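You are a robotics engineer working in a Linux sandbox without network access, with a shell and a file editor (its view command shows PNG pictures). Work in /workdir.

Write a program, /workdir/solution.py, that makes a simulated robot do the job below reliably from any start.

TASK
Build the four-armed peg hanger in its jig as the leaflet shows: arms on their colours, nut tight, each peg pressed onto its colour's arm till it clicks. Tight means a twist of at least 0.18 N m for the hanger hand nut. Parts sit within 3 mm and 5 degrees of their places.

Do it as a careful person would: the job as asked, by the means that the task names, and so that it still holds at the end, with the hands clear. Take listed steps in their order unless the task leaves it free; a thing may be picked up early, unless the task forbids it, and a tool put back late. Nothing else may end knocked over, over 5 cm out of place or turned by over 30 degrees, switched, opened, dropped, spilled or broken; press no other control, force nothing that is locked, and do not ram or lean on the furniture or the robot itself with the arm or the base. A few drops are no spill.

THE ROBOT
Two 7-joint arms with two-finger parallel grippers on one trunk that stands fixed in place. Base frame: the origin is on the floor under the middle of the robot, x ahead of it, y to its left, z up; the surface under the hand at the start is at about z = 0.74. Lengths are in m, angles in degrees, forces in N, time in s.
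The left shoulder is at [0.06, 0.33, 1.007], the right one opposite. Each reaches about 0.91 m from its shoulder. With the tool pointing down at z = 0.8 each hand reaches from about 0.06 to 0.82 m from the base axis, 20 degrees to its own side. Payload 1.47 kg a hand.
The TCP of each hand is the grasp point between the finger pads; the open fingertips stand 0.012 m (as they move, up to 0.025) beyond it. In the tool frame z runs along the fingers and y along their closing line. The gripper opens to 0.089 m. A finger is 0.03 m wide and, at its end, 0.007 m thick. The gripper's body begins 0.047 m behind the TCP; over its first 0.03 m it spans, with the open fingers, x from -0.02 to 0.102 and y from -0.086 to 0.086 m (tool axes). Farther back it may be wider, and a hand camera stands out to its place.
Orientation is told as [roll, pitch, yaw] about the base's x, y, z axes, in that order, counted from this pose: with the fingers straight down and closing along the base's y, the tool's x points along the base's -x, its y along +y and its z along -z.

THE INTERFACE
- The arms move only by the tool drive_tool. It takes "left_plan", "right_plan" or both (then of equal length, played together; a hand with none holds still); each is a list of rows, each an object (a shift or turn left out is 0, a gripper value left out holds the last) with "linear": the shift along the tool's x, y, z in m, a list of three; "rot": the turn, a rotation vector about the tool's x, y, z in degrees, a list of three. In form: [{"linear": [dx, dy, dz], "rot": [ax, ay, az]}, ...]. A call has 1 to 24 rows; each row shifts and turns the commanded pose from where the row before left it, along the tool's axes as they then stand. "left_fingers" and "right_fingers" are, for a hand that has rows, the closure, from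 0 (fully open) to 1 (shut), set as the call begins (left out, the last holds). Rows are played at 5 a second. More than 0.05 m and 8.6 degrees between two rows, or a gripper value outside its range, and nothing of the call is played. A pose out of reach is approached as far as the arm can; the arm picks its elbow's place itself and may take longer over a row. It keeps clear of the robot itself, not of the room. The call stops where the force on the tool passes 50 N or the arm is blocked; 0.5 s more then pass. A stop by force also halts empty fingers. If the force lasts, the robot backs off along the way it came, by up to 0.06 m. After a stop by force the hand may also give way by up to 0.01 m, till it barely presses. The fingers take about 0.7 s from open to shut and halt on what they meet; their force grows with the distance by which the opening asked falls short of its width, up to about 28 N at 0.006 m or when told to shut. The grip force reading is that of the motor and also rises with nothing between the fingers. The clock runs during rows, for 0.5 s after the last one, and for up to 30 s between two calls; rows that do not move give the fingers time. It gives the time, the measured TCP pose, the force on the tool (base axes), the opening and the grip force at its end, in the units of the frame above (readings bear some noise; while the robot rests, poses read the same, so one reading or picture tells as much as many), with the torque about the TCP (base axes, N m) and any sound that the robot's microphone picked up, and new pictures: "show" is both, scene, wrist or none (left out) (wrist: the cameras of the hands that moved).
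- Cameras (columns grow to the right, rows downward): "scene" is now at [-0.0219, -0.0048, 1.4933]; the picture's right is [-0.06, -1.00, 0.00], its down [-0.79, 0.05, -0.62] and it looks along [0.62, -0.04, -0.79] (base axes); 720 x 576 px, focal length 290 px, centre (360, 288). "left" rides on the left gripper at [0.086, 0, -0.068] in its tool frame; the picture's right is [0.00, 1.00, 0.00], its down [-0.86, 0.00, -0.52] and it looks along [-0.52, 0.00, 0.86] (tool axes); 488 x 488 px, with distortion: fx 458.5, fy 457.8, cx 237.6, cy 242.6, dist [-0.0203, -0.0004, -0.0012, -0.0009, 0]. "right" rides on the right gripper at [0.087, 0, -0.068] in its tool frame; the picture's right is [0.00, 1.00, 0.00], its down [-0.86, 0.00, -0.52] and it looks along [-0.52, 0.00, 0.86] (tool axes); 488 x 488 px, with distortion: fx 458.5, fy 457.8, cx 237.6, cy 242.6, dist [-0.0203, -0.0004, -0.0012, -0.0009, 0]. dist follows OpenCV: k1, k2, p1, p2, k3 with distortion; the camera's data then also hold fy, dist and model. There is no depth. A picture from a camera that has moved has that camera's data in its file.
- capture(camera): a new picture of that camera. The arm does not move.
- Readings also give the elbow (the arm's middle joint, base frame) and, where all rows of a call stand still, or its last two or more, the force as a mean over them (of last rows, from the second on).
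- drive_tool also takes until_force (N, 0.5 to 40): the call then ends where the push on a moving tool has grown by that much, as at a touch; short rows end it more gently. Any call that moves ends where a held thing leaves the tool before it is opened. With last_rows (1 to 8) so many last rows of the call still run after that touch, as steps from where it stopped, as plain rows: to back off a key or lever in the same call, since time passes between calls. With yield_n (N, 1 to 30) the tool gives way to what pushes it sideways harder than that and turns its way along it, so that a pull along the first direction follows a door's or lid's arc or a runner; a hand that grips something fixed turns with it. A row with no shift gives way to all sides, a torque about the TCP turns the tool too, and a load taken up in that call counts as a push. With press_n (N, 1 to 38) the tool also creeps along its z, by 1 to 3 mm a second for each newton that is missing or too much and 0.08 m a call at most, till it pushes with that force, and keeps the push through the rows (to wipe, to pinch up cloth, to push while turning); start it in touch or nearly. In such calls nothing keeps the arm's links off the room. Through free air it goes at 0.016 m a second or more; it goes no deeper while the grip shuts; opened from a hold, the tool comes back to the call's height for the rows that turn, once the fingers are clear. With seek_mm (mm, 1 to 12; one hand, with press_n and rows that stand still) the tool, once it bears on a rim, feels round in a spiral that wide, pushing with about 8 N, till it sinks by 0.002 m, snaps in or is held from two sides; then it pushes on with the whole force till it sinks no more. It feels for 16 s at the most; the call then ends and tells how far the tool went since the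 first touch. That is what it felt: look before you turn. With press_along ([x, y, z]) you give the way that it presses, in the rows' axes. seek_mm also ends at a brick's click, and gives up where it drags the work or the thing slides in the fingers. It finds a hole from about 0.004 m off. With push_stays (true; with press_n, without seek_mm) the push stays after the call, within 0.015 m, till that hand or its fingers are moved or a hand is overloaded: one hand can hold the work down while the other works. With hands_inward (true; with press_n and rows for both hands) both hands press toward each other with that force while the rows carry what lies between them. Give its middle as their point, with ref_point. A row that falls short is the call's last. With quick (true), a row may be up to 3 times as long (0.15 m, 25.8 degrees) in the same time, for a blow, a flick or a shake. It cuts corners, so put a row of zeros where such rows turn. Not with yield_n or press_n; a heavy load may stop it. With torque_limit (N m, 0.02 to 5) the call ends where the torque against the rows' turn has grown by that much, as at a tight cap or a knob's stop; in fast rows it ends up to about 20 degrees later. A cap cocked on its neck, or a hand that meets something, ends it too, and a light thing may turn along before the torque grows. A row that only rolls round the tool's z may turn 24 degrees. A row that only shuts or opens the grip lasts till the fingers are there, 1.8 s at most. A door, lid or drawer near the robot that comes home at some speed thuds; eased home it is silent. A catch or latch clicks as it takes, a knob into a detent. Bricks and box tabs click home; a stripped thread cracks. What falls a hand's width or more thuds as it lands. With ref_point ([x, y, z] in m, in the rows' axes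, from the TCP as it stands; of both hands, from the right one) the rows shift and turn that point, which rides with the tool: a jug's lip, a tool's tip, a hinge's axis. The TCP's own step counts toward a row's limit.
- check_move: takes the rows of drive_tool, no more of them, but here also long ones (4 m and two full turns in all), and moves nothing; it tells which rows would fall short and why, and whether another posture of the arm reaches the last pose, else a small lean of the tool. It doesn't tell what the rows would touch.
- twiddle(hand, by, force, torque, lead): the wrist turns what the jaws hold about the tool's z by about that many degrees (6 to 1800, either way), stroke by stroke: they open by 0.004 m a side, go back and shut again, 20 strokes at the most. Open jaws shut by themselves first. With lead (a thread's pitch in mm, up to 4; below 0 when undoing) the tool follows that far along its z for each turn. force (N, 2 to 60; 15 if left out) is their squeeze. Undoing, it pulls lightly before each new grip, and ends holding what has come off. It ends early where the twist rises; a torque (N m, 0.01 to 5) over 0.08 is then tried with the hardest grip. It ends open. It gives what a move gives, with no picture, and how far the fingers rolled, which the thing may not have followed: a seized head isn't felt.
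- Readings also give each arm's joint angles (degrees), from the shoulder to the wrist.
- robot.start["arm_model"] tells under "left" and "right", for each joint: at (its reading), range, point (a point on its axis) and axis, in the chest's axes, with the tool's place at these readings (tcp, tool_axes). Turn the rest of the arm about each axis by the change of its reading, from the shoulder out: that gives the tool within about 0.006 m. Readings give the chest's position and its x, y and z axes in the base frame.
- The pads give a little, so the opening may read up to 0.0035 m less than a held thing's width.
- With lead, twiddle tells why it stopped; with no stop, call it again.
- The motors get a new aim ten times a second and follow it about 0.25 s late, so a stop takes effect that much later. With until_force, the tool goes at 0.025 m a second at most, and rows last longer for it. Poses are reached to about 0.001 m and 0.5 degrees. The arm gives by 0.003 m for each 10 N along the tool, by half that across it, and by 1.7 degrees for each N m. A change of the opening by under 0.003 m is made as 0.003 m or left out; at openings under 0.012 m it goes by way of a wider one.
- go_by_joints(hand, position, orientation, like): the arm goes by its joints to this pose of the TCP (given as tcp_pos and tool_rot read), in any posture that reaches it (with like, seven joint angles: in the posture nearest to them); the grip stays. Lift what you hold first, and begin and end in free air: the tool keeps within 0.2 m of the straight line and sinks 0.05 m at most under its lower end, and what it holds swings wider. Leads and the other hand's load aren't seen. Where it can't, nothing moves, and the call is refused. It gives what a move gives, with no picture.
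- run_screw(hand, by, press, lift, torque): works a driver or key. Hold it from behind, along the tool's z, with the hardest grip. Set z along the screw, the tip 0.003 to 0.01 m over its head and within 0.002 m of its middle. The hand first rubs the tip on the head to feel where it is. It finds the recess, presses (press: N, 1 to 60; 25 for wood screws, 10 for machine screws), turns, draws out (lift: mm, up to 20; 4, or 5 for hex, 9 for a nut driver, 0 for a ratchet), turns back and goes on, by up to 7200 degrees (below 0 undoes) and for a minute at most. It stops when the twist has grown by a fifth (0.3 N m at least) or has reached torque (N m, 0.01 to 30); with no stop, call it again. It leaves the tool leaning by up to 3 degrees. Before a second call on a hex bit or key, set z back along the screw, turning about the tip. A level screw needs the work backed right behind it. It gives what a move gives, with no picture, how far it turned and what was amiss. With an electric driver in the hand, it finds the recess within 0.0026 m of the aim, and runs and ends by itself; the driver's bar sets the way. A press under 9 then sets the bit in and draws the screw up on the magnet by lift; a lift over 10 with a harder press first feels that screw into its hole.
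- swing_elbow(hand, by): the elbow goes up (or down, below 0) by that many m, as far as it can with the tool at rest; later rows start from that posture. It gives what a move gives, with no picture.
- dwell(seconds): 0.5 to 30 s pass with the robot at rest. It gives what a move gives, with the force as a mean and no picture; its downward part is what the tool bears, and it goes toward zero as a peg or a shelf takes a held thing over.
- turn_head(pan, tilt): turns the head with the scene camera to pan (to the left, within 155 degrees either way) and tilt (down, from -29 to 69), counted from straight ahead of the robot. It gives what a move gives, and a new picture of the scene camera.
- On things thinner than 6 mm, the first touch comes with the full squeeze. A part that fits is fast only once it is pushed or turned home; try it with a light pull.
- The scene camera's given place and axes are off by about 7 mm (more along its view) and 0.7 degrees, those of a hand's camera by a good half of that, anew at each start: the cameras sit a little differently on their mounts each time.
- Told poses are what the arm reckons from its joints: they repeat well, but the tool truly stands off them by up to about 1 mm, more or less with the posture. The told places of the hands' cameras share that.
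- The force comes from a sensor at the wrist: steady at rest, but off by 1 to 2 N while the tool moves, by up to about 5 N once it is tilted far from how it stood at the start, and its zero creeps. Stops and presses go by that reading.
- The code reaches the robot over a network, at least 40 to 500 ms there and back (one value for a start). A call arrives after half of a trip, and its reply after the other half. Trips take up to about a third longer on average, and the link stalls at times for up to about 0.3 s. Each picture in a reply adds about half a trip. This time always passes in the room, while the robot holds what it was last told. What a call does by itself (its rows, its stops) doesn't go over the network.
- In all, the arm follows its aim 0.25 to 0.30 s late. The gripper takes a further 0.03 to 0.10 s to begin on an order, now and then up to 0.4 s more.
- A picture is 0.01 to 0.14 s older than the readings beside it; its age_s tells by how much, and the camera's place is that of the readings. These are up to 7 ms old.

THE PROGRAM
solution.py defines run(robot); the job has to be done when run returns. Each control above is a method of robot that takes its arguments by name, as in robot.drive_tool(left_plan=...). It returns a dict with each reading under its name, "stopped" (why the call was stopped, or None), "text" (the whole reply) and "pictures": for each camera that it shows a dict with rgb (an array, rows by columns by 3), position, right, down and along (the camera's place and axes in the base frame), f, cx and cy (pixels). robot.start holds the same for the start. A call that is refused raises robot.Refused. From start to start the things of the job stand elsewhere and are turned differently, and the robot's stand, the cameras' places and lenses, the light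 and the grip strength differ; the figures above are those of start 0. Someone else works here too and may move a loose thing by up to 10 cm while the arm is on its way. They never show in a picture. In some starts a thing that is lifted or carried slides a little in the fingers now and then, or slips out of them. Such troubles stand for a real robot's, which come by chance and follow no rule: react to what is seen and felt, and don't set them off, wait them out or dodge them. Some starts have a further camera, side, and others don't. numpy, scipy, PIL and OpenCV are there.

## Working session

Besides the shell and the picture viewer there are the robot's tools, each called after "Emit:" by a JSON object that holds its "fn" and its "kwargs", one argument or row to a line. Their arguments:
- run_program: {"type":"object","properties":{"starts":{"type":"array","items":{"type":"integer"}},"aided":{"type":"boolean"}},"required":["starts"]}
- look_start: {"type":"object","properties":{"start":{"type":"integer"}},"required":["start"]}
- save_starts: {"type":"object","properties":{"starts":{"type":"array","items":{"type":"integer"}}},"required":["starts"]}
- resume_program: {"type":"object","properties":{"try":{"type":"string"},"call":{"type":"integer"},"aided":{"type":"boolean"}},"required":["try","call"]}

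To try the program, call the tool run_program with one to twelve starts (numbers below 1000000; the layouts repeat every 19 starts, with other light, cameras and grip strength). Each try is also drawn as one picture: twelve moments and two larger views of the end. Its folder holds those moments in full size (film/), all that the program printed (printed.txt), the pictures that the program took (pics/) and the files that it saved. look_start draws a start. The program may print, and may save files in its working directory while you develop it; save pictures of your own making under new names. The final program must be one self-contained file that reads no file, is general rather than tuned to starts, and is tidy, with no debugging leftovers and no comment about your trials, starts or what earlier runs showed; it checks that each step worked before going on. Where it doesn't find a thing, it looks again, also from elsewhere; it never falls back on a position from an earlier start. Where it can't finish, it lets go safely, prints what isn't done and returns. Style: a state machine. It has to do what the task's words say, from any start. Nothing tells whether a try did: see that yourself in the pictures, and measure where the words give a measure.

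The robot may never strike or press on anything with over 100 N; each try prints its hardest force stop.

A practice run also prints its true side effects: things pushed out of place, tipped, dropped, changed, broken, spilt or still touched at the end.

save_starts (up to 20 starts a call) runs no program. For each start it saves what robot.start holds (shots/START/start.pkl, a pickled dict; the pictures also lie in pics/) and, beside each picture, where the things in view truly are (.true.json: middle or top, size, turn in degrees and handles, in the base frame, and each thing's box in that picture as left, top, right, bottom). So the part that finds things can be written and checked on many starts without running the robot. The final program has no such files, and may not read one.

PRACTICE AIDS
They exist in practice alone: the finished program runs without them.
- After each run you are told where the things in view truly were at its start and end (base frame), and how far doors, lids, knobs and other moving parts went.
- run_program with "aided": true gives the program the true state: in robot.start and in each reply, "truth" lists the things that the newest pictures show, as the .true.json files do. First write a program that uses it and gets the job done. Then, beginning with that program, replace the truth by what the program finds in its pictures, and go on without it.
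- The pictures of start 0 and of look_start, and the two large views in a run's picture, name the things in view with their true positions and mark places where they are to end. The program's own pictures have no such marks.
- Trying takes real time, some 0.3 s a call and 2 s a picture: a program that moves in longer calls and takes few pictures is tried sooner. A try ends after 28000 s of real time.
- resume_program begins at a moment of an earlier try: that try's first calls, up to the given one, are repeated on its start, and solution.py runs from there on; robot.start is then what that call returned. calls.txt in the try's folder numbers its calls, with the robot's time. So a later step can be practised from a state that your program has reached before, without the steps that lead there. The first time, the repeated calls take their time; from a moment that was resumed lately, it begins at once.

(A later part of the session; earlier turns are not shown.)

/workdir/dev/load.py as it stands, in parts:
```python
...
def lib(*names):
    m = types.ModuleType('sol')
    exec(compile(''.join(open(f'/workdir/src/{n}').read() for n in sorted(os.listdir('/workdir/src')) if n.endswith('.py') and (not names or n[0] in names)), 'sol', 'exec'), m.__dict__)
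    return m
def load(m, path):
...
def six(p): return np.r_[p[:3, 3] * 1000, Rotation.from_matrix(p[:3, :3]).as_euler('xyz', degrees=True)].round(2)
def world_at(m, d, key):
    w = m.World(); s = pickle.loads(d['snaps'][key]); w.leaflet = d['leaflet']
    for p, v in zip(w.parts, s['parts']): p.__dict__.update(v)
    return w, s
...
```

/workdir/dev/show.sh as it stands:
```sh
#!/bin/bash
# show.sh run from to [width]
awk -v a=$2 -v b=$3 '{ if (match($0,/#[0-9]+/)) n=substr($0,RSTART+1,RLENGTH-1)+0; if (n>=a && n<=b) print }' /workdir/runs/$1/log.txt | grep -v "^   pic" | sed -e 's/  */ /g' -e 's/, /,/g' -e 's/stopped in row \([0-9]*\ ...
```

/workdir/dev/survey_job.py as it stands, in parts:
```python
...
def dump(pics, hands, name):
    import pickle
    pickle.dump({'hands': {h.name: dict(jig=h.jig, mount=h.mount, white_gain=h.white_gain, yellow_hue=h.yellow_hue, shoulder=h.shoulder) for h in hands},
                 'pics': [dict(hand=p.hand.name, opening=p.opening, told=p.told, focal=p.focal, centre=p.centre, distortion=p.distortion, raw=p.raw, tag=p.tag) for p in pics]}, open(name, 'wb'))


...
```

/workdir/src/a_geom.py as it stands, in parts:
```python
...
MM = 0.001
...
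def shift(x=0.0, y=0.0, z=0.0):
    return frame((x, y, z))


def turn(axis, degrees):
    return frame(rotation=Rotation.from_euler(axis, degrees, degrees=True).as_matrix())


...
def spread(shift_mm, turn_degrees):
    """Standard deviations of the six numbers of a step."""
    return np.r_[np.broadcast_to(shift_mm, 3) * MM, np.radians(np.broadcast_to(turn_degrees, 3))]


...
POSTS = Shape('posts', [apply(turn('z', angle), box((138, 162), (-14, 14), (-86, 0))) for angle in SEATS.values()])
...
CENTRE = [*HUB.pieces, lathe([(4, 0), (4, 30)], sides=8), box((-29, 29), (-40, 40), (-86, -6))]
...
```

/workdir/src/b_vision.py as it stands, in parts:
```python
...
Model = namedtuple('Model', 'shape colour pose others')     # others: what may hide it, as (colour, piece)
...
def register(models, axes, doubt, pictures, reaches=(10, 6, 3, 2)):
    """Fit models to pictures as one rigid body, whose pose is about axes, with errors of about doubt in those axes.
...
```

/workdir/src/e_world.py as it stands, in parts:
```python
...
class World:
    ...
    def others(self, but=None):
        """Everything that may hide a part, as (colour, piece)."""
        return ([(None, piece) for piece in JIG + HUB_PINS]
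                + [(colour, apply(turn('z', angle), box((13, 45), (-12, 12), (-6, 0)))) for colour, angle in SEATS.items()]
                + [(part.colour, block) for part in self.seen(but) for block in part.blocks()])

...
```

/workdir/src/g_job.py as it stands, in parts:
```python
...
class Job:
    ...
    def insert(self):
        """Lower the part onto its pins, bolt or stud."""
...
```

```bash
cd /workdir && ls runs/011_start21 runs/009_start21 | head -40; dev/show.sh 010_start21 290 335 190 | head -90
```

```text
runs/009_start21:
calls.txt
dump.pkl
film
film.png
log.txt
pics
printed.txt
solution.py

runs/011_start21:
calls.txt
dump.pkl
film
film.png
log.txt
pics
printed.txt
solution.py
 measure green arm pics [6] sup 1.00 n 185 pose [ -62.69 -61.74 -0. 0. 0.01 -134.78] step [-0.89 -1.11 0. -0. 0. -0.32]
ARM green right post 0.19 10 [ 1.32 -0.39] arm 1.0 185 stud err [-1.83 -0.03 0.21]
grasp [ 30. -0. 26.8 180. 0. -0. ]
 #291 t598.9 r 12 [0.545,-0.1136,0.9096] F [0.2,-0.1,0.4] T [0.0,0.02,-0.01] w 0.032 0.1 
 measure pink arm pics [7] sup 1.00 n 125 pose [ 62.79 -61.13 0.04 -0.01 0.02 -43.65] step [-0.61 1.22 0. 0. -0. 1.31]
ARM pink right post 0.79 117 [-0.27 -0.01] arm 1.0 125 stud err [-0.62 2.72 1.31]
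 #293 t600.7 r 2 [0.5456,-0.1118,0.8857] F [0.2,-0.1,0.6] T [0.01,0.02,-0.01] w 0.032 0.0 
 #294 t602.5 r 5 l_force=5 [0.5456,-0.1116,0.8652] F [0.0,-0.1,0.5] T [0.0,0.0,0.0] w 0.032 0.1 
 #295 t603.7 r 2 [0.5456,-0.1114,0.8656] F [0.2,-0.2,0.3] T [0.01,0.02,0.0] w 0.032 0.1 
 #296 t605.1 r 2 fingers=1.0 [0.5457,-0.1114,0.8656] F [0.2,-0.2,0.6] T [0.01,0.02,0.0] w 0.0182 27.5 
 err [ 0.63 2.15 -0.1 -0.07 -0.02 1.3 ]
 #297 t606.5 r 3 [0.5448,-0.1127,0.8656] F [0.6,0.2,0.5] T [-0.05,-0.02,-0.05] w 0.0182 27.8 
 err [ 0.39 0.59 -0.1 -0.07 -0.02 0.7 ]
 #298 t608.0 r 3 [0.5446,-0.1126,0.8656] F [-0.6,-0.1,0.9] T [-0.03,0.0,0.06] w 0.0182 28.3 
 err [ 0.61 0.52 -0.1 -0.07 -0.02 0.4 ]
 #299 t609.4 r 3 [0.5443,-0.1129,0.8657] F [-0.5,0.2,0.9] T [-0.01,-0.01,0.03] w 0.0182 28.3 
 err [ 0.61 0.09 -0. -0.07 -0.02 0.3 ]
 #300 t610.8 r 3 [0.5443,-0.1129,0.8657] F [-0.2,-0.2,0.8] T [-0.03,0.0,0.03] w 0.0182 27.5 
 #301 t612.2 r 2 fingers=0.64 [0.5444,-0.1128,0.8658] F [-0.1,-0.1,0.9] T [0.0,-0.01,0.0] w 0.032 0.0 
 #302 t613.5 r 2 [0.5446,-0.1131,0.9105] F [0.3,0.0,-0.1] T [-0.01,0.04,0.0] w 0.032 0.1 
 #303 t614.7 r 2 [0.5442,-0.1137,0.9102] F [-0.1,0.4,0.5] T [-0.06,-0.01,-0.01] w 0.032 0.1 
 measure pink arm pics [8] sup 1.00 n 126 pose [ 62.24 -62.26 0.05 -0. 0.03 -44.62] step [ 0.31 -1.41 -0. 0. 0. -0.9 ]
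ARM pink right post 0.82 122 [-0.2 0.13] arm 1.0 126 stud err [-0.27 0.29 0.41]
STATE next_step #304 pink arm
STATE plan #304 pink peg
 grasp right [ 0. -0. 55.92 180. 0. -0. ] askew False w 0.012 cpu 0.0
STATE pick #304 pink peg
 #305 t617.9 r 8 fingers=0.71 [0.3992,-0.2733,0.8534] F [0.1,-0.1,0.4] T [0.0,0.02,0.0] w 0.0261 0.0 ELBOW [0.0699,-0.4689,1.27]
 #306 t619.4 r swing_elbow by=0.03 [0.3996,-0.273,0.8538] F [0.1,0.2,0.3] T [-0.03,0.02,-0.01] w 0.0261 0.0 
 measure pink peg pics [9] sup 0.82 n 85 pose [ -63.19 -243.24 -85.97 -0.1 -0.05 3.23] step [-1.19 -0.24 0.03 -0.1 -0.05 3.23]
 #308 t621.1 r 2 [0.3988,-0.2732,0.8312] F [0.3,-0.1,0.9] T [0.02,0.03,0.0] w 0.0261 0.1 
 #309 t623.1 r 6 l_force=5 [0.398,-0.2731,0.8088] F [0.4,0.3,0.6] T [-0.03,0.05,0.0] w 0.0261 0.1 
 #310 t624.3 r 2 [0.3985,-0.2732,0.8087] F [0.3,0.2,0.2] T [-0.02,0.04,-0.01] w 0.0261 0.1 
 #311 t625.9 r 2 fingers=1.0 [0.3985,-0.2732,0.8088] F [0.2,0.3,0.2] T [-0.03,0.02,0.0] w 0.0119 27.8 
 #312 t627.3 r 3 l_force=12 [0.3985,-0.2733,0.8232] F [-0.4,0.0,0.0] T [-0.01,-0.06,-0.01] w 0.0119 27.4 
 #313 t628.5 r 2 [0.3988,-0.2729,0.843] F [0.0,0.0,0.3] T [0.0,-0.01,0.01] w 0.0119 27.7 
 measure pink peg pics [10] sup 0.95 n 40 pose [ -62.78 -242.93 -51.71 -0.22 -0.1 3.1 ] step [-0.21 -0.31 -0.23 0.03 0. -0.01]
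 measure pink peg pics [10] sup 1.00 n 43 pose [ -62.82 -242.93 -51.65 -0.2 -0.24 3.12] step [-0.35 -0.29 -0.3 0.04 0.15 -0.03]
 grasp right [ 0.19 -0.3 55.71 179.97 0.04 -0.01] askew False w 0.012 cpu 0.2
STATE deliver #314 pink peg
 #315 t631.7 r 8 [0.5695,-0.1373,0.9194] F [-0.2,-0.1,0.4] T [0.02,-0.04,0.0] w 0.0119 27.9 
 measure pink peg pics [11] sup 0.00 n 0 pose [ 108.35 -107.58 24.56 -0.12 0.22 -44.27] step [ 0. -0. 0. -0. -0. 0.]
 measure pink peg pics [11] sup 0.00 n 0 pose [ 108.35 -107.58 24.56 -0.12 0.22 -44.27] step [ 0. -0. 0. -0. -0. 0.]
 measure pink arm pics [11] sup 1.00 n 38 pose [ 62.29 -62.58 -0. 0. -0. -44.57] step [ 0.06 -0.03 -0. 0. 0. 0.02]
 grasp right [ 0.19 -0.3 55.71 179.97 0.04 -0.01] askew False w 0.012 cpu 0.1
OFFSET 0 0 0 seat [ 108.95 -108.55 10. 0. -0. -44.57]
 #317 t633.4 r 2 [0.5698,-0.1377,0.914] F [-0.2,0.0,0.5] T [-0.01,-0.04,-0.01] w 0.0119 28.1 
 #318 t634.6 r 2 [0.5698,-0.1376,0.9141] F [-0.1,0.5,0.2] T [-0.07,-0.01,0.0] w 0.0119 27.7 
 #319 t635.8 r 2 [0.5698,-0.139,0.9139] F [-0.3,0.1,0.2] T [-0.01,-0.06,0.0] w 0.0119 27.6 
 #320 t637.0 r 2 [0.5699,-0.1378,0.9138] F [0.1,0.0,0.6] T [0.0,0.01,0.01] w 0.0119 27.8 
 #321 t638.9 r 7 l_force=4 [0.5704,-0.1377,0.9087] F [0.2,-0.1,0.8] T [0.01,0.03,-0.01] w 0.0119 28.2 row5 TOUCH
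 touched [-0.18 0.62 3.86 -0.12 0.22 -0.1 ]
 #322 t640.3 r 3 [0.5703,-0.1377,0.9085] [0.0,-0.2,135.4] F [-0.5,-0.6,6.1] T [-0.05,0.1,0.0] w 0.0119 27.5 
 #323 t641.8 r 3 [0.5706,-0.1374,0.9071] [0.0,-0.2,135.4] F [-2.4,-0.8,10.0] T [-0.13,0.12,0.01] w 0.0119 28.1 
 #324 t643.2 r 3 [0.5711,-0.1376,0.9063] [-0.1,-0.3,135.4] F [-3.8,-0.6,13.8] T [-0.05,0.16,0.02] w 0.0119 28.0 
 #325 t644.6 r 3 [0.5709,-0.1372,0.9035] [-0.1,0.0,135.4] F [-0.9,-0.2,14.4] T [-0.06,0.02,0.0] w 0.0119 27.6 heard: snap
 #326 t646.2 r 4 [0.5708,-0.1368,0.904] F [-0.6,0.2,-0.6] T [-0.03,-0.09,0.01] w 0.0119 28.1 
 pressed [-0.23 1.73 -0.84 0.08 -0.08 -0. ] True
 let go,height -0.84 True
 #327 t647.7 r 2 fingers=0.77 [0.5709,-0.1368,0.9041] F [-0.3,0.0,0.2] T [0.0,-0.05,0.0] w 0.0208 0.0 
 #328 t649.1 r 3 [0.5706,-0.1368,0.9182] F [0.1,0.2,0.3] T [-0.04,0.01,0.0] w 0.0208 0.1 
 #329 t650.3 r 2 [0.5706,-0.1372,0.9499] F [0.4,0.1,0.1] T [-0.02,0.06,0.0] w 0.0208 0.0 
STATE next_step #329 pink peg
STATE plan #329 pink peg
 grasp right [ 2.89 -0. 55.61 180. 12. 0. ] askew False w 0.012 cpu 0.0
STATE pick #329 pink peg
 #330 t653.1 r 9 [0.3543,-0.3322,0.8523] F [0.1,-0.2,0.2] T [0.02,-0.01,0.0] w 0.0208 0.0 
 #331 t654.6 r 2 fingers=0.71 [0.3545,-0.3322,0.8524] F [-0.2,-0.2,0.2] T [0.02,-0.05,0.0] w 0.0261 0.1 
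 measure pink peg pics [12] sup 0.98 n 120 pose [-121.16 -301.09 -85.99 -0.07 -0.06 1.37] step [-1.16 -0.09 0.01 -0.07 -0.06 1.37]
 #333 t656.2 r 2 [0.3478,-0.3305,0.8296] F [0.2,0.3,0.2] T [-0.05,0.01,0.01] w 0.0261 0.0 
 #334 t658.2 r 6 l_force=5 [0.3433,-0.3307,0.8083] F [-0.2,-0.2,-0.1] T [0.03,-0.03,-0.01] w 0.0261 0.1 
 #335 t659.7 r 2 fingers=1.0 [0.3435,-0.3307,0.8085] F [0.0,-0.1,-0.1] T [0.02,-0.02,-0.01] w 0.0119 27.8 
```

```bash
cd /workdir && cat dev/t7.py; grep -h "ARM\|OFFSET\|touched\|pressed\|sought" runs/010_start21/log.txt runs/011_start21/log.txt | cut -c1-160
```

```text
import sys; sys.path.insert(0,'dev')
from load import *
m=lib(); MM=1e-3
STUD=m.Shape('stud',[m.lathe([(2.5,0),(2.5,5),(1.3,7)],sides=16)])
def find(pic,arm,others,shifts=np.arange(-8,8.1,0.25)*MM):
    lg=np.log(pic.rgb.max(2)+8); gx=cv2.Sobel(lg,cv2.CV_32F,1,0)/8; gy=cv2.Sobel(lg,cv2.CV_32F,0,1)/8; G=np.dstack([gx,gy])
    tot=np.zeros((len(shifts),5)); cnt=0; per=[]
    for x in m.STUDS:
        pose=arm@m.shift(x*MM,0,0.01); pts,nr=m.outline(pic,STUD,pose,1.5)
        if not len(pts): continue
        off=np.stack(np.meshgrid(shifts,np.arange(-2,3)*0.3*MM,[0.],indexing='ij'),-1).reshape(-1,1,3)
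        placed=m.apply(pose,(pts+off).reshape(-1,3)); px=pic.project(placed); ok=pic.shows(px)
        for planes,_ in m.screens(pic,STUD,'x',pose,others): ok&=~m.hidden(pic.camera[:3,3],placed,planes,False)
        g=cv2.remap(G,px.reshape(len(off),-1,2).astype(np.float32),None,cv2.INTER_LINEAR); ok=ok.reshape(len(off),-1)
        al=abs((g*nr).sum(-1)); ac=abs((g*nr[:,::-1]*(1,-1)).sum(-1))
        sc=(al-ac)/(np.hypot(al,ac)+0.01)
        if ok.mean()>0.6:
            t=(sc*ok).sum(1).reshape(-1,5); tot+=t; cnt+=len(pts); per.append(shifts[t.max(1).argmax()]*1e3)
    if not cnt: return None
    p=tot.max(1)/cnt; b=p.argmax(); second=p[abs(shifts-shifts[b])>2*MM].max()
    return shifts[b]*1e3,p[b],second,per
for run in sys.argv[1:]:
  hands,pics,d=load(m,f'runs/{run}/dump.pkl'); print(run)
  keys=sorted(d['snaps']); ims=[]; labs=[]
  for k in keys:
    if k[1]!='insert': continue
    w,s=world_at(m,d,k); part=w.parts[s['part']]
    if part.shape is not m.PEG: continue
    i=max(j for j,p in enumerate(d['pics']) if p['call']<=k[0]); pic=pics[i]
    held=pic.tool@m.inverse(s['grasp'][0]); blinds=[(part.colour,m.apply(held,b)) for b in m.PEG.blocks]
    arm=w.arms[part.colour]; seats=s['rest']['seats']; seat=s['rest']['seat']
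    stud=m.frame(seats[0][:3,3],m.arm_seat(part.colour)[:3,:3])
    oth=lambda p: w.others(p)+blinds
    posts=[m.Model(m.POSTS,'wood',np.eye(4),[(c,p) for c,p in oth(None) if not any(p is q for q in m.POSTS.pieces)])]
    plate=[m.Model(m.PLATE,'white',m.shift(z=0.01),[(None,p) for c,p in oth(w.plate)])]
    out=f'{k[0]} {part.colour[:2]} {s["hand"][0]} r{np.linalg.norm(stud[:2,3])*1e3:.0f} cam{m.step_between(stud,pic.camera)[0]*1e3:4.0f} '
    f=m.register(posts+plate,stud,m.spread((4,4,0.3),(0.1,0.1,0.3)),[pic],(20,10,5,2)); st=m.step_between(stud,f.pose)*1e3
    out+=f'| jig {f.support:.2f} {f.count:3d} ({st[0]:4.1f},{st[1]:4.1f}) '
    fa=m.measure(m.ARM,part.colour,arm.pose,m.spread((0.05,4,0.1),(0.1,0.1,3)),[pic],oth(arm),(24,12,6,3,2))
    sa=m.step_between(stud,fa.pose@m.inverse(arm.pose)@stud)*1e3
    out+=f'| arm {fa.support:.2f} {fa.count:3d} ({sa[0]:4.1f},{sa[1]:4.1f})'
    r=find(pic,fa.pose,oth(arm))
    out+=' | studs '+('none'+' '*22 if r is None else f'{r[0]:5.2f} {r[1]:.2f}/{r[2]:.2f} {str(np.round(r[3],1)):12s}')
    nk=[q for q in keys if q[0]>k[0] and q[1] in('next_step','recover','give_up')][0]
    if nk[1]=='next_step':
        s2=pickle.loads(d['snaps'][nk])
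        h=s2['hands'][s['hand']]; H=m.Hand.__new__(m.Hand); H.__dict__.update(h); H.name=s['hand']
        p=H.pose@m.shift(z=m.APPROACH)@m.inverse(s['grasp'][0]); e=m.step_between(stud,p)*1e3; out+=f' | snap ({e[0]:.1f},{e[1]:.1f})'
    print(out)
ARM yellow right post 0.76 113 [-0.14 -0.43] arm 0.86 109 stud err [ 0.73  0.75 -0.07]
ARM yellow right post 0.74 109 [-0.19 -0.33] arm 0.95 121 stud err [ 0.6  -0.57 -0.5 ]
ARM blue right post 0.49 73 [-0.62 -0.32] arm 1.0 126 stud err [ 0.75 -3.71 -1.34]
ARM blue right post 0.67 94 [-0.45 -0.51] arm 1.0 126 stud err [ 0.58 -0.21 -0.2 ]
ARM green right post 0.28 15 [ 1.53 -0.19] arm 0.95 175 stud err [-0.95  1.44  0.53]
ARM green right post 0.19 10 [ 1.32 -0.39] arm 1.0 185 stud err [-1.83 -0.03  0.21]
ARM pink right post 0.79 117 [-0.27 -0.01] arm 1.0 125 stud err [-0.62  2.72  1.31]
ARM pink right post 0.82 122 [-0.2   0.13] arm 1.0 126 stud err [-0.27  0.29  0.41]
OFFSET 0 0 0 seat [ 108.95 -108.55   10.      0.     -0.    -44.57]
  touched [-0.18  0.62  3.86 -0.12  0.22 -0.1 ]
  pressed [-0.23  1.73 -0.84  0.08 -0.08 -0.  ] True
OFFSET 2.5 0 1 seat [ 81.34 -79.26  10.     0.     0.   -44.06]
  touched [2.55 0.05 5.73 0.01 0.08 0.26]
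OFFSET 2.5 0 1 seat [ 52.71 -51.55   9.99  -0.     0.   -44.04]
  touched [ 2.91  0.32  6.4   0.02 -0.11 -0.17]
  sought [-0.91  5.59  3.61 -0.88 -0.31 -0.07]
  pressed [-0.99  5.11 -0.59 -0.58 -0.61 -0.17] True
OFFSET -3 1 1 seat [ 80.42 -80.42  10.     0.    -0.   -44.59]
  touched [-3.04  1.15 -0.51  0.08  0.18  0.17]
  sought [ 6.38  4.57 -0.74  0.37 -0.32  0.7 ]
  pressed [  5.3    2.49 -18.91  -0.12   0.28   0.51] False
  touched [-0.23 -0.83 -6.02  0.11 -0.05  0.05]
  pressed [  0.34   1.92 -22.12  -0.18   0.05   0.11] False
```

```bash
cd /workdir && for r in runs/009_start*; do echo -n "$r grip: "; grep -h "fingers=1.0" $r/log.txt | awk '{for(i=1;i<=NF;i++) if($i=="w") print $(i+2)}' | sort -n | awk '{a[NR]=$1} END{print a[int(NR/2)+1]}'; done; awk '/STATE review/{f=1} f' runs/009_start33/log.txt | grep measure | cut -c1-150 | sed 's/  */ /g'; grep -A60 "STATE deliver.*peg" runs/009_start33/log.txt | grep "measure.*peg" | awk '{print $7,$9}' | tr '\n' ';' | cut -c1-900
```

```text
runs/009_start20 grip: 27.9
runs/009_start21 grip: 28.0
runs/009_start22 grip: 28.0
runs/009_start26 grip: 28.2
runs/009_start28 grip: 28.1
runs/009_start29 grip: 28.0
runs/009_start33 grip: 28.0
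runs/009_start37 grip: 27.8
 measure yellow arm pics [107, 108] sup 0.98 n 165 pose [64.92 62.27 -0.18 0.08 -0.14 43.02] step [ 0.65 -1.75 -0.18 0.08 -0.15 -2.08]
 measure yellow peg pics [107, 108] sup 0.81 n 81 pose [83.6 79.79 9.84 0.19 -0.03 42.47] step [ 1.68 -0.82 -0.16 0.19 -0.03 -1.17]
 measure yellow peg pics [107, 108] sup 0.73 n 100 pose [112.73 107.04 9.82 0.01 -0.22 43.18] step [ 0.48 -0.93 -0.18 0.01 -0.22 -0.4 ]
 measure yellow peg pics [107, 108] sup 0.83 n 84 pose [54.7 52.42 9.79 0.17 -0.23 42.16] step [ 1.02 -0.26 -0.21 0.17 -0.23 -0.62]
 measure blue arm pics [109, 110] sup 1.00 n 151 pose [-59.91 64.36 0.35 -0.06 -0.2 133.34] step [ 0.25 -2.21 0.37 -0.06 -0.2 -1.78]
 measure blue peg pics [109, 110] sup 0.86 n 69 pose [-50.18 53.99 10.11 -0.4 -0.02 -45.65] step [-0.58 1.58 0.13 -0.4 -0.03 0.45]
 measure blue peg pics [109, 110] sup 0.80 n 97 pose [-105.1 112.04 10.13 -0.3 0.48 -45.6 ] step [ 0.51 0.85 0.15 -0.31 0.48 0.75]
 measure blue peg pics [109, 110] sup 0.74 n 62 pose [-77.05 81.7 10.81 -0.61 0.58 -46.25] step [ 0.82 0.73 0.83 -0.61 0.58 0.07]
 measure green arm pics [111, 112] sup 0.99 n 162 pose [ -61.59 -60.54 0.16 -0. -0.09 -135.1 ] step [-1.51 -1.25 0.16 -0. -0.09 -0.28]
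 measure green peg pics [111, 112] sup 0.67 n 91 pose [-107.99 -107. 10.09 0.39 0.68 43.86] step [ 1.11 -1.91 0.09 0.39 0.68 0.12]
 measure green peg pics [111, 112] sup 0.85 n 87 pose [ -51.39 -50.46 10.1 0.02 -0.62 -135.39] step [-1.36 -0.15 0.11 0.02 -0.62 -0.54]
 measure green peg pics [111, 112] sup 0.44 n 49 pose [-79.4 -78.01 9.84 0.31 1.56 45.03] step [ 2.04 -0.97 -0.17 0.3 1.56 0.79]
 measure pink arm pics [113, 114] sup 0.99 n 160 pose [ 63.94 -60.67 0.18 -0.02 -0.32 -44.07] step [ 0.26 1.79 0.18 -0.01 -0.32 1. ]
 measure pink peg pics [113, 114] sup 0.74 n 56 pose [ 53.89 -50.65 10.13 -0.04 0.15 -44.31] step [ 0.61 0.89 0.13 -0.04 0.15 -0.36]
 measure pink peg pics [113, 114] sup 0.79 n 98 pose [ 111.08 -106.56 10.24 -0.42 -0.02 -44.05] step [ 0.43 3.09 0.24 -0.42 -0.02 0.97]
 measure pink peg pics [113, 114] sup 0.70 n 56 pose [ 82.47 -78.5 10.63 -0.29 0.05 -44.47] step [ 0.35 1.89 0.63 -0.29 0.04 0.25]
0.75 3;0.75 3;0.97 107;0.94 48;0.98 50;1.00 22;1.00 22;0.98 107;1.00 50;1.00 50;0.71 5;0.75 6;0.96 127;0.90 53;0.93 55;0.73 43;0.72 43;0.97 104;0.93 41;0.93 40;0.00 0;0.50 1;0.96 100;0.93 41;0.93 41;0.00 0;0.75 9;0.97 104;0.96 43;0.96 44;0.88 22;1.00 24;0.94 99;0.98 46;0.91 43;0.80 4;0.80 4;0.95 105;0.92 46;0.96 49;0.83 5;0.83 5;0.97 107;0.94 49;0.96 49;1.00 29;1.00 28;0.99 108;0.94 48;0.96 48;1.00 8;1.00 8;0.96 127;0.93 57;0.94 59;1.00 19;1.00 19;sup n;sup n;sup n;sup n;sup n;sup n;sup n;sup n;sup n;sup n;sup n;sup n;
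```

```bash
cd /workdir && cat > dev/t12.py <<'EOF'
import sys; sys.path.insert(0,'dev')
from load import *
m=lib(); MM=1e-3
for run in sys.argv[1:]:
    hands,pics,d=load(m,f'runs/{run}/dump.pkl')
    k=[k for k in sorted(d['snaps']) if k[1]=='next_step'][0]; w,s=world_at(m,d,k)
    for h in ('right','left'):
        ps=[p for p in pics if p.tag=='survey' and p.hand.name==h][5:7]
        oth=w.others(w.hub)
        posts=[m.Model(m.POSTS,'wood',np.eye(4),[(c,p) for c,p in w.others() if not any(p is q for q in m.POSTS.pieces)])]
        hub=[m.Model(m.HUB,'white',np.eye(4),[(None,p) for c,p in oth if p is not m.CENTRE[0]])]
        out=f'{run} {h}'
        for mod in (posts,hub,posts+hub):
          for off in (np.eye(4),m.shift(4*MM,-5*MM)@m.turn('z',1)):
            f=m.register([x._replace(pose=off@x.pose) for x in mod],off,m.spread((8,8,0.3),(0.1,0.1,2)),ps,(14,8,4,2))
            out+=f' | {f.support:.2f} {f.count} {six(f.pose)[[0,1,5]]}'
        print(out)
EOF
python3 dev/t12.py 009_start20 009_start21 009_start22 009_start26 009_start33 009_start37
```

```text
009_start20 right | 0.81 289 [-0.28  0.3  -0.01] | 0.81 289 [-0.27  0.29 -0.01] | 0.94 147 [-0.04  0.08 -0.03] | 0.93 143 [-0.05  0.08  0.93] | 0.85 433 [-0.16  0.24 -0.01] | 0.85 433 [-0.15  0.23 -0.  ]
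009_start20 left | 0.81 302 [ 0.08 -0.14  0.  ] | 0.81 302 [ 0.09 -0.15  0.01] | 0.93 140 [ 0.15 -0.13 -0.  ] | 0.94 142 [ 0.15 -0.15  1.  ] | 0.84 440 [ 0.15 -0.08  0.  ] | 0.84 440 [ 0.16 -0.09  0.  ]
009_start21 right | 0.78 284 [ 0.09  0.04 -0.02] | 0.79 285 [ 0.1   0.02 -0.02] | 0.88 139 [ 0.21 -0.14 -0.04] | 0.88 138 [ 0.2  -0.15  0.99] | 0.82 427 [ 0.18 -0.05  0.  ] | 0.82 427 [ 0.19 -0.06  0.01]
009_start21 left | 0.74 250 [ 0.25 -0.05  0.02] | 0.74 250 [ 0.26 -0.06  0.02] | 0.91 138 [ 0.16  0.07 -0.05] | 0.92 139 [0.18 0.06 0.93] | 0.79 385 [ 0.23 -0.02  0.03] | 0.79 385 [ 0.24 -0.03  0.04]
009_start22 right | 0.70 255 [-0.03  0.21 -0.03] | 0.70 257 [-0.01  0.18 -0.01] | 0.93 149 [0.07 0.02 0.09] | 0.94 150 [0.11 0.02 1.05] | 0.77 407 [ 0.03  0.11 -0.  ] | 0.77 407 [0.04 0.09 0.  ]
009_start22 left | 0.73 284 [ 0.15 -0.   -0.01] | 0.73 285 [ 0.16 -0.02 -0.  ] | 0.91 139 [0.23 0.07 0.12] | 0.89 134 [0.23 0.06 1.12] | 0.78 423 [ 0.2   0.03 -0.01] | 0.78 423 [ 0.21  0.02 -0.01]
009_start26 right | 0.84 284 [-0.17 -0.05 -0.08] | 0.84 284 [-0.16 -0.06 -0.08] | 0.84 129 [-0.05 -0.24 -0.03] | 0.83 125 [-0.04 -0.27  0.97] | 0.84 409 [-0.09 -0.11 -0.08] | 0.84 409 [-0.08 -0.12 -0.08]
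009_start26 left | 0.80 274 [-0.39 -0.41  0.06] | 0.80 275 [-0.38 -0.42  0.06] | 0.87 129 [-0.16 -0.19 -0.01] | 0.87 129 [-0.16 -0.18  0.97] | 0.83 407 [-0.31 -0.36  0.09] | 0.83 404 [-0.3  -0.37  0.1 ]
009_start33 right | 0.75 251 [-0.34  0.16  0.01] | 0.75 251 [-0.33  0.15  0.01] | 0.95 152 [-0.43  0.37  0.12] | 0.94 152 [-0.43  0.35  1.03] | 0.81 402 [-0.35  0.26  0.01] | 0.81 402 [-0.35  0.25  0.02]
009_start33 left | 0.74 265 [-0.13 -0.16 -0.02] | 0.74 265 [-0.12 -0.17 -0.01] | 0.91 141 [0.11 0.02 0.01] | 0.91 142 [ 0.12 -0.01  0.98] | 0.79 408 [-0.01 -0.05 -0.02] | 0.79 409 [-0.01 -0.06 -0.02]
009_start37 right | 0.73 241 [-0.15 -0.09  0.03] | 0.73 240 [-0.13 -0.1   0.03] | 0.90 133 [-0.13 -0.38  0.06] | 0.90 132 [-0.13 -0.4   1.01] | 0.79 377 [-0.13 -0.19  0.05] | 0.79 376 [-0.13 -0.21  0.05]
009_start37 left | 0.71 226 [-0.29 -0.26 -0.01] | 0.72 228 [-0.28 -0.28 -0.01] | 0.89 143 [-0.29 -0.45 -0.06] | 0.89 140 [-0.28 -0.47  0.91] | 0.76 362 [-0.28 -0.31  0.01] | 0.76 362 [-0.27 -0.33  0.01]
```

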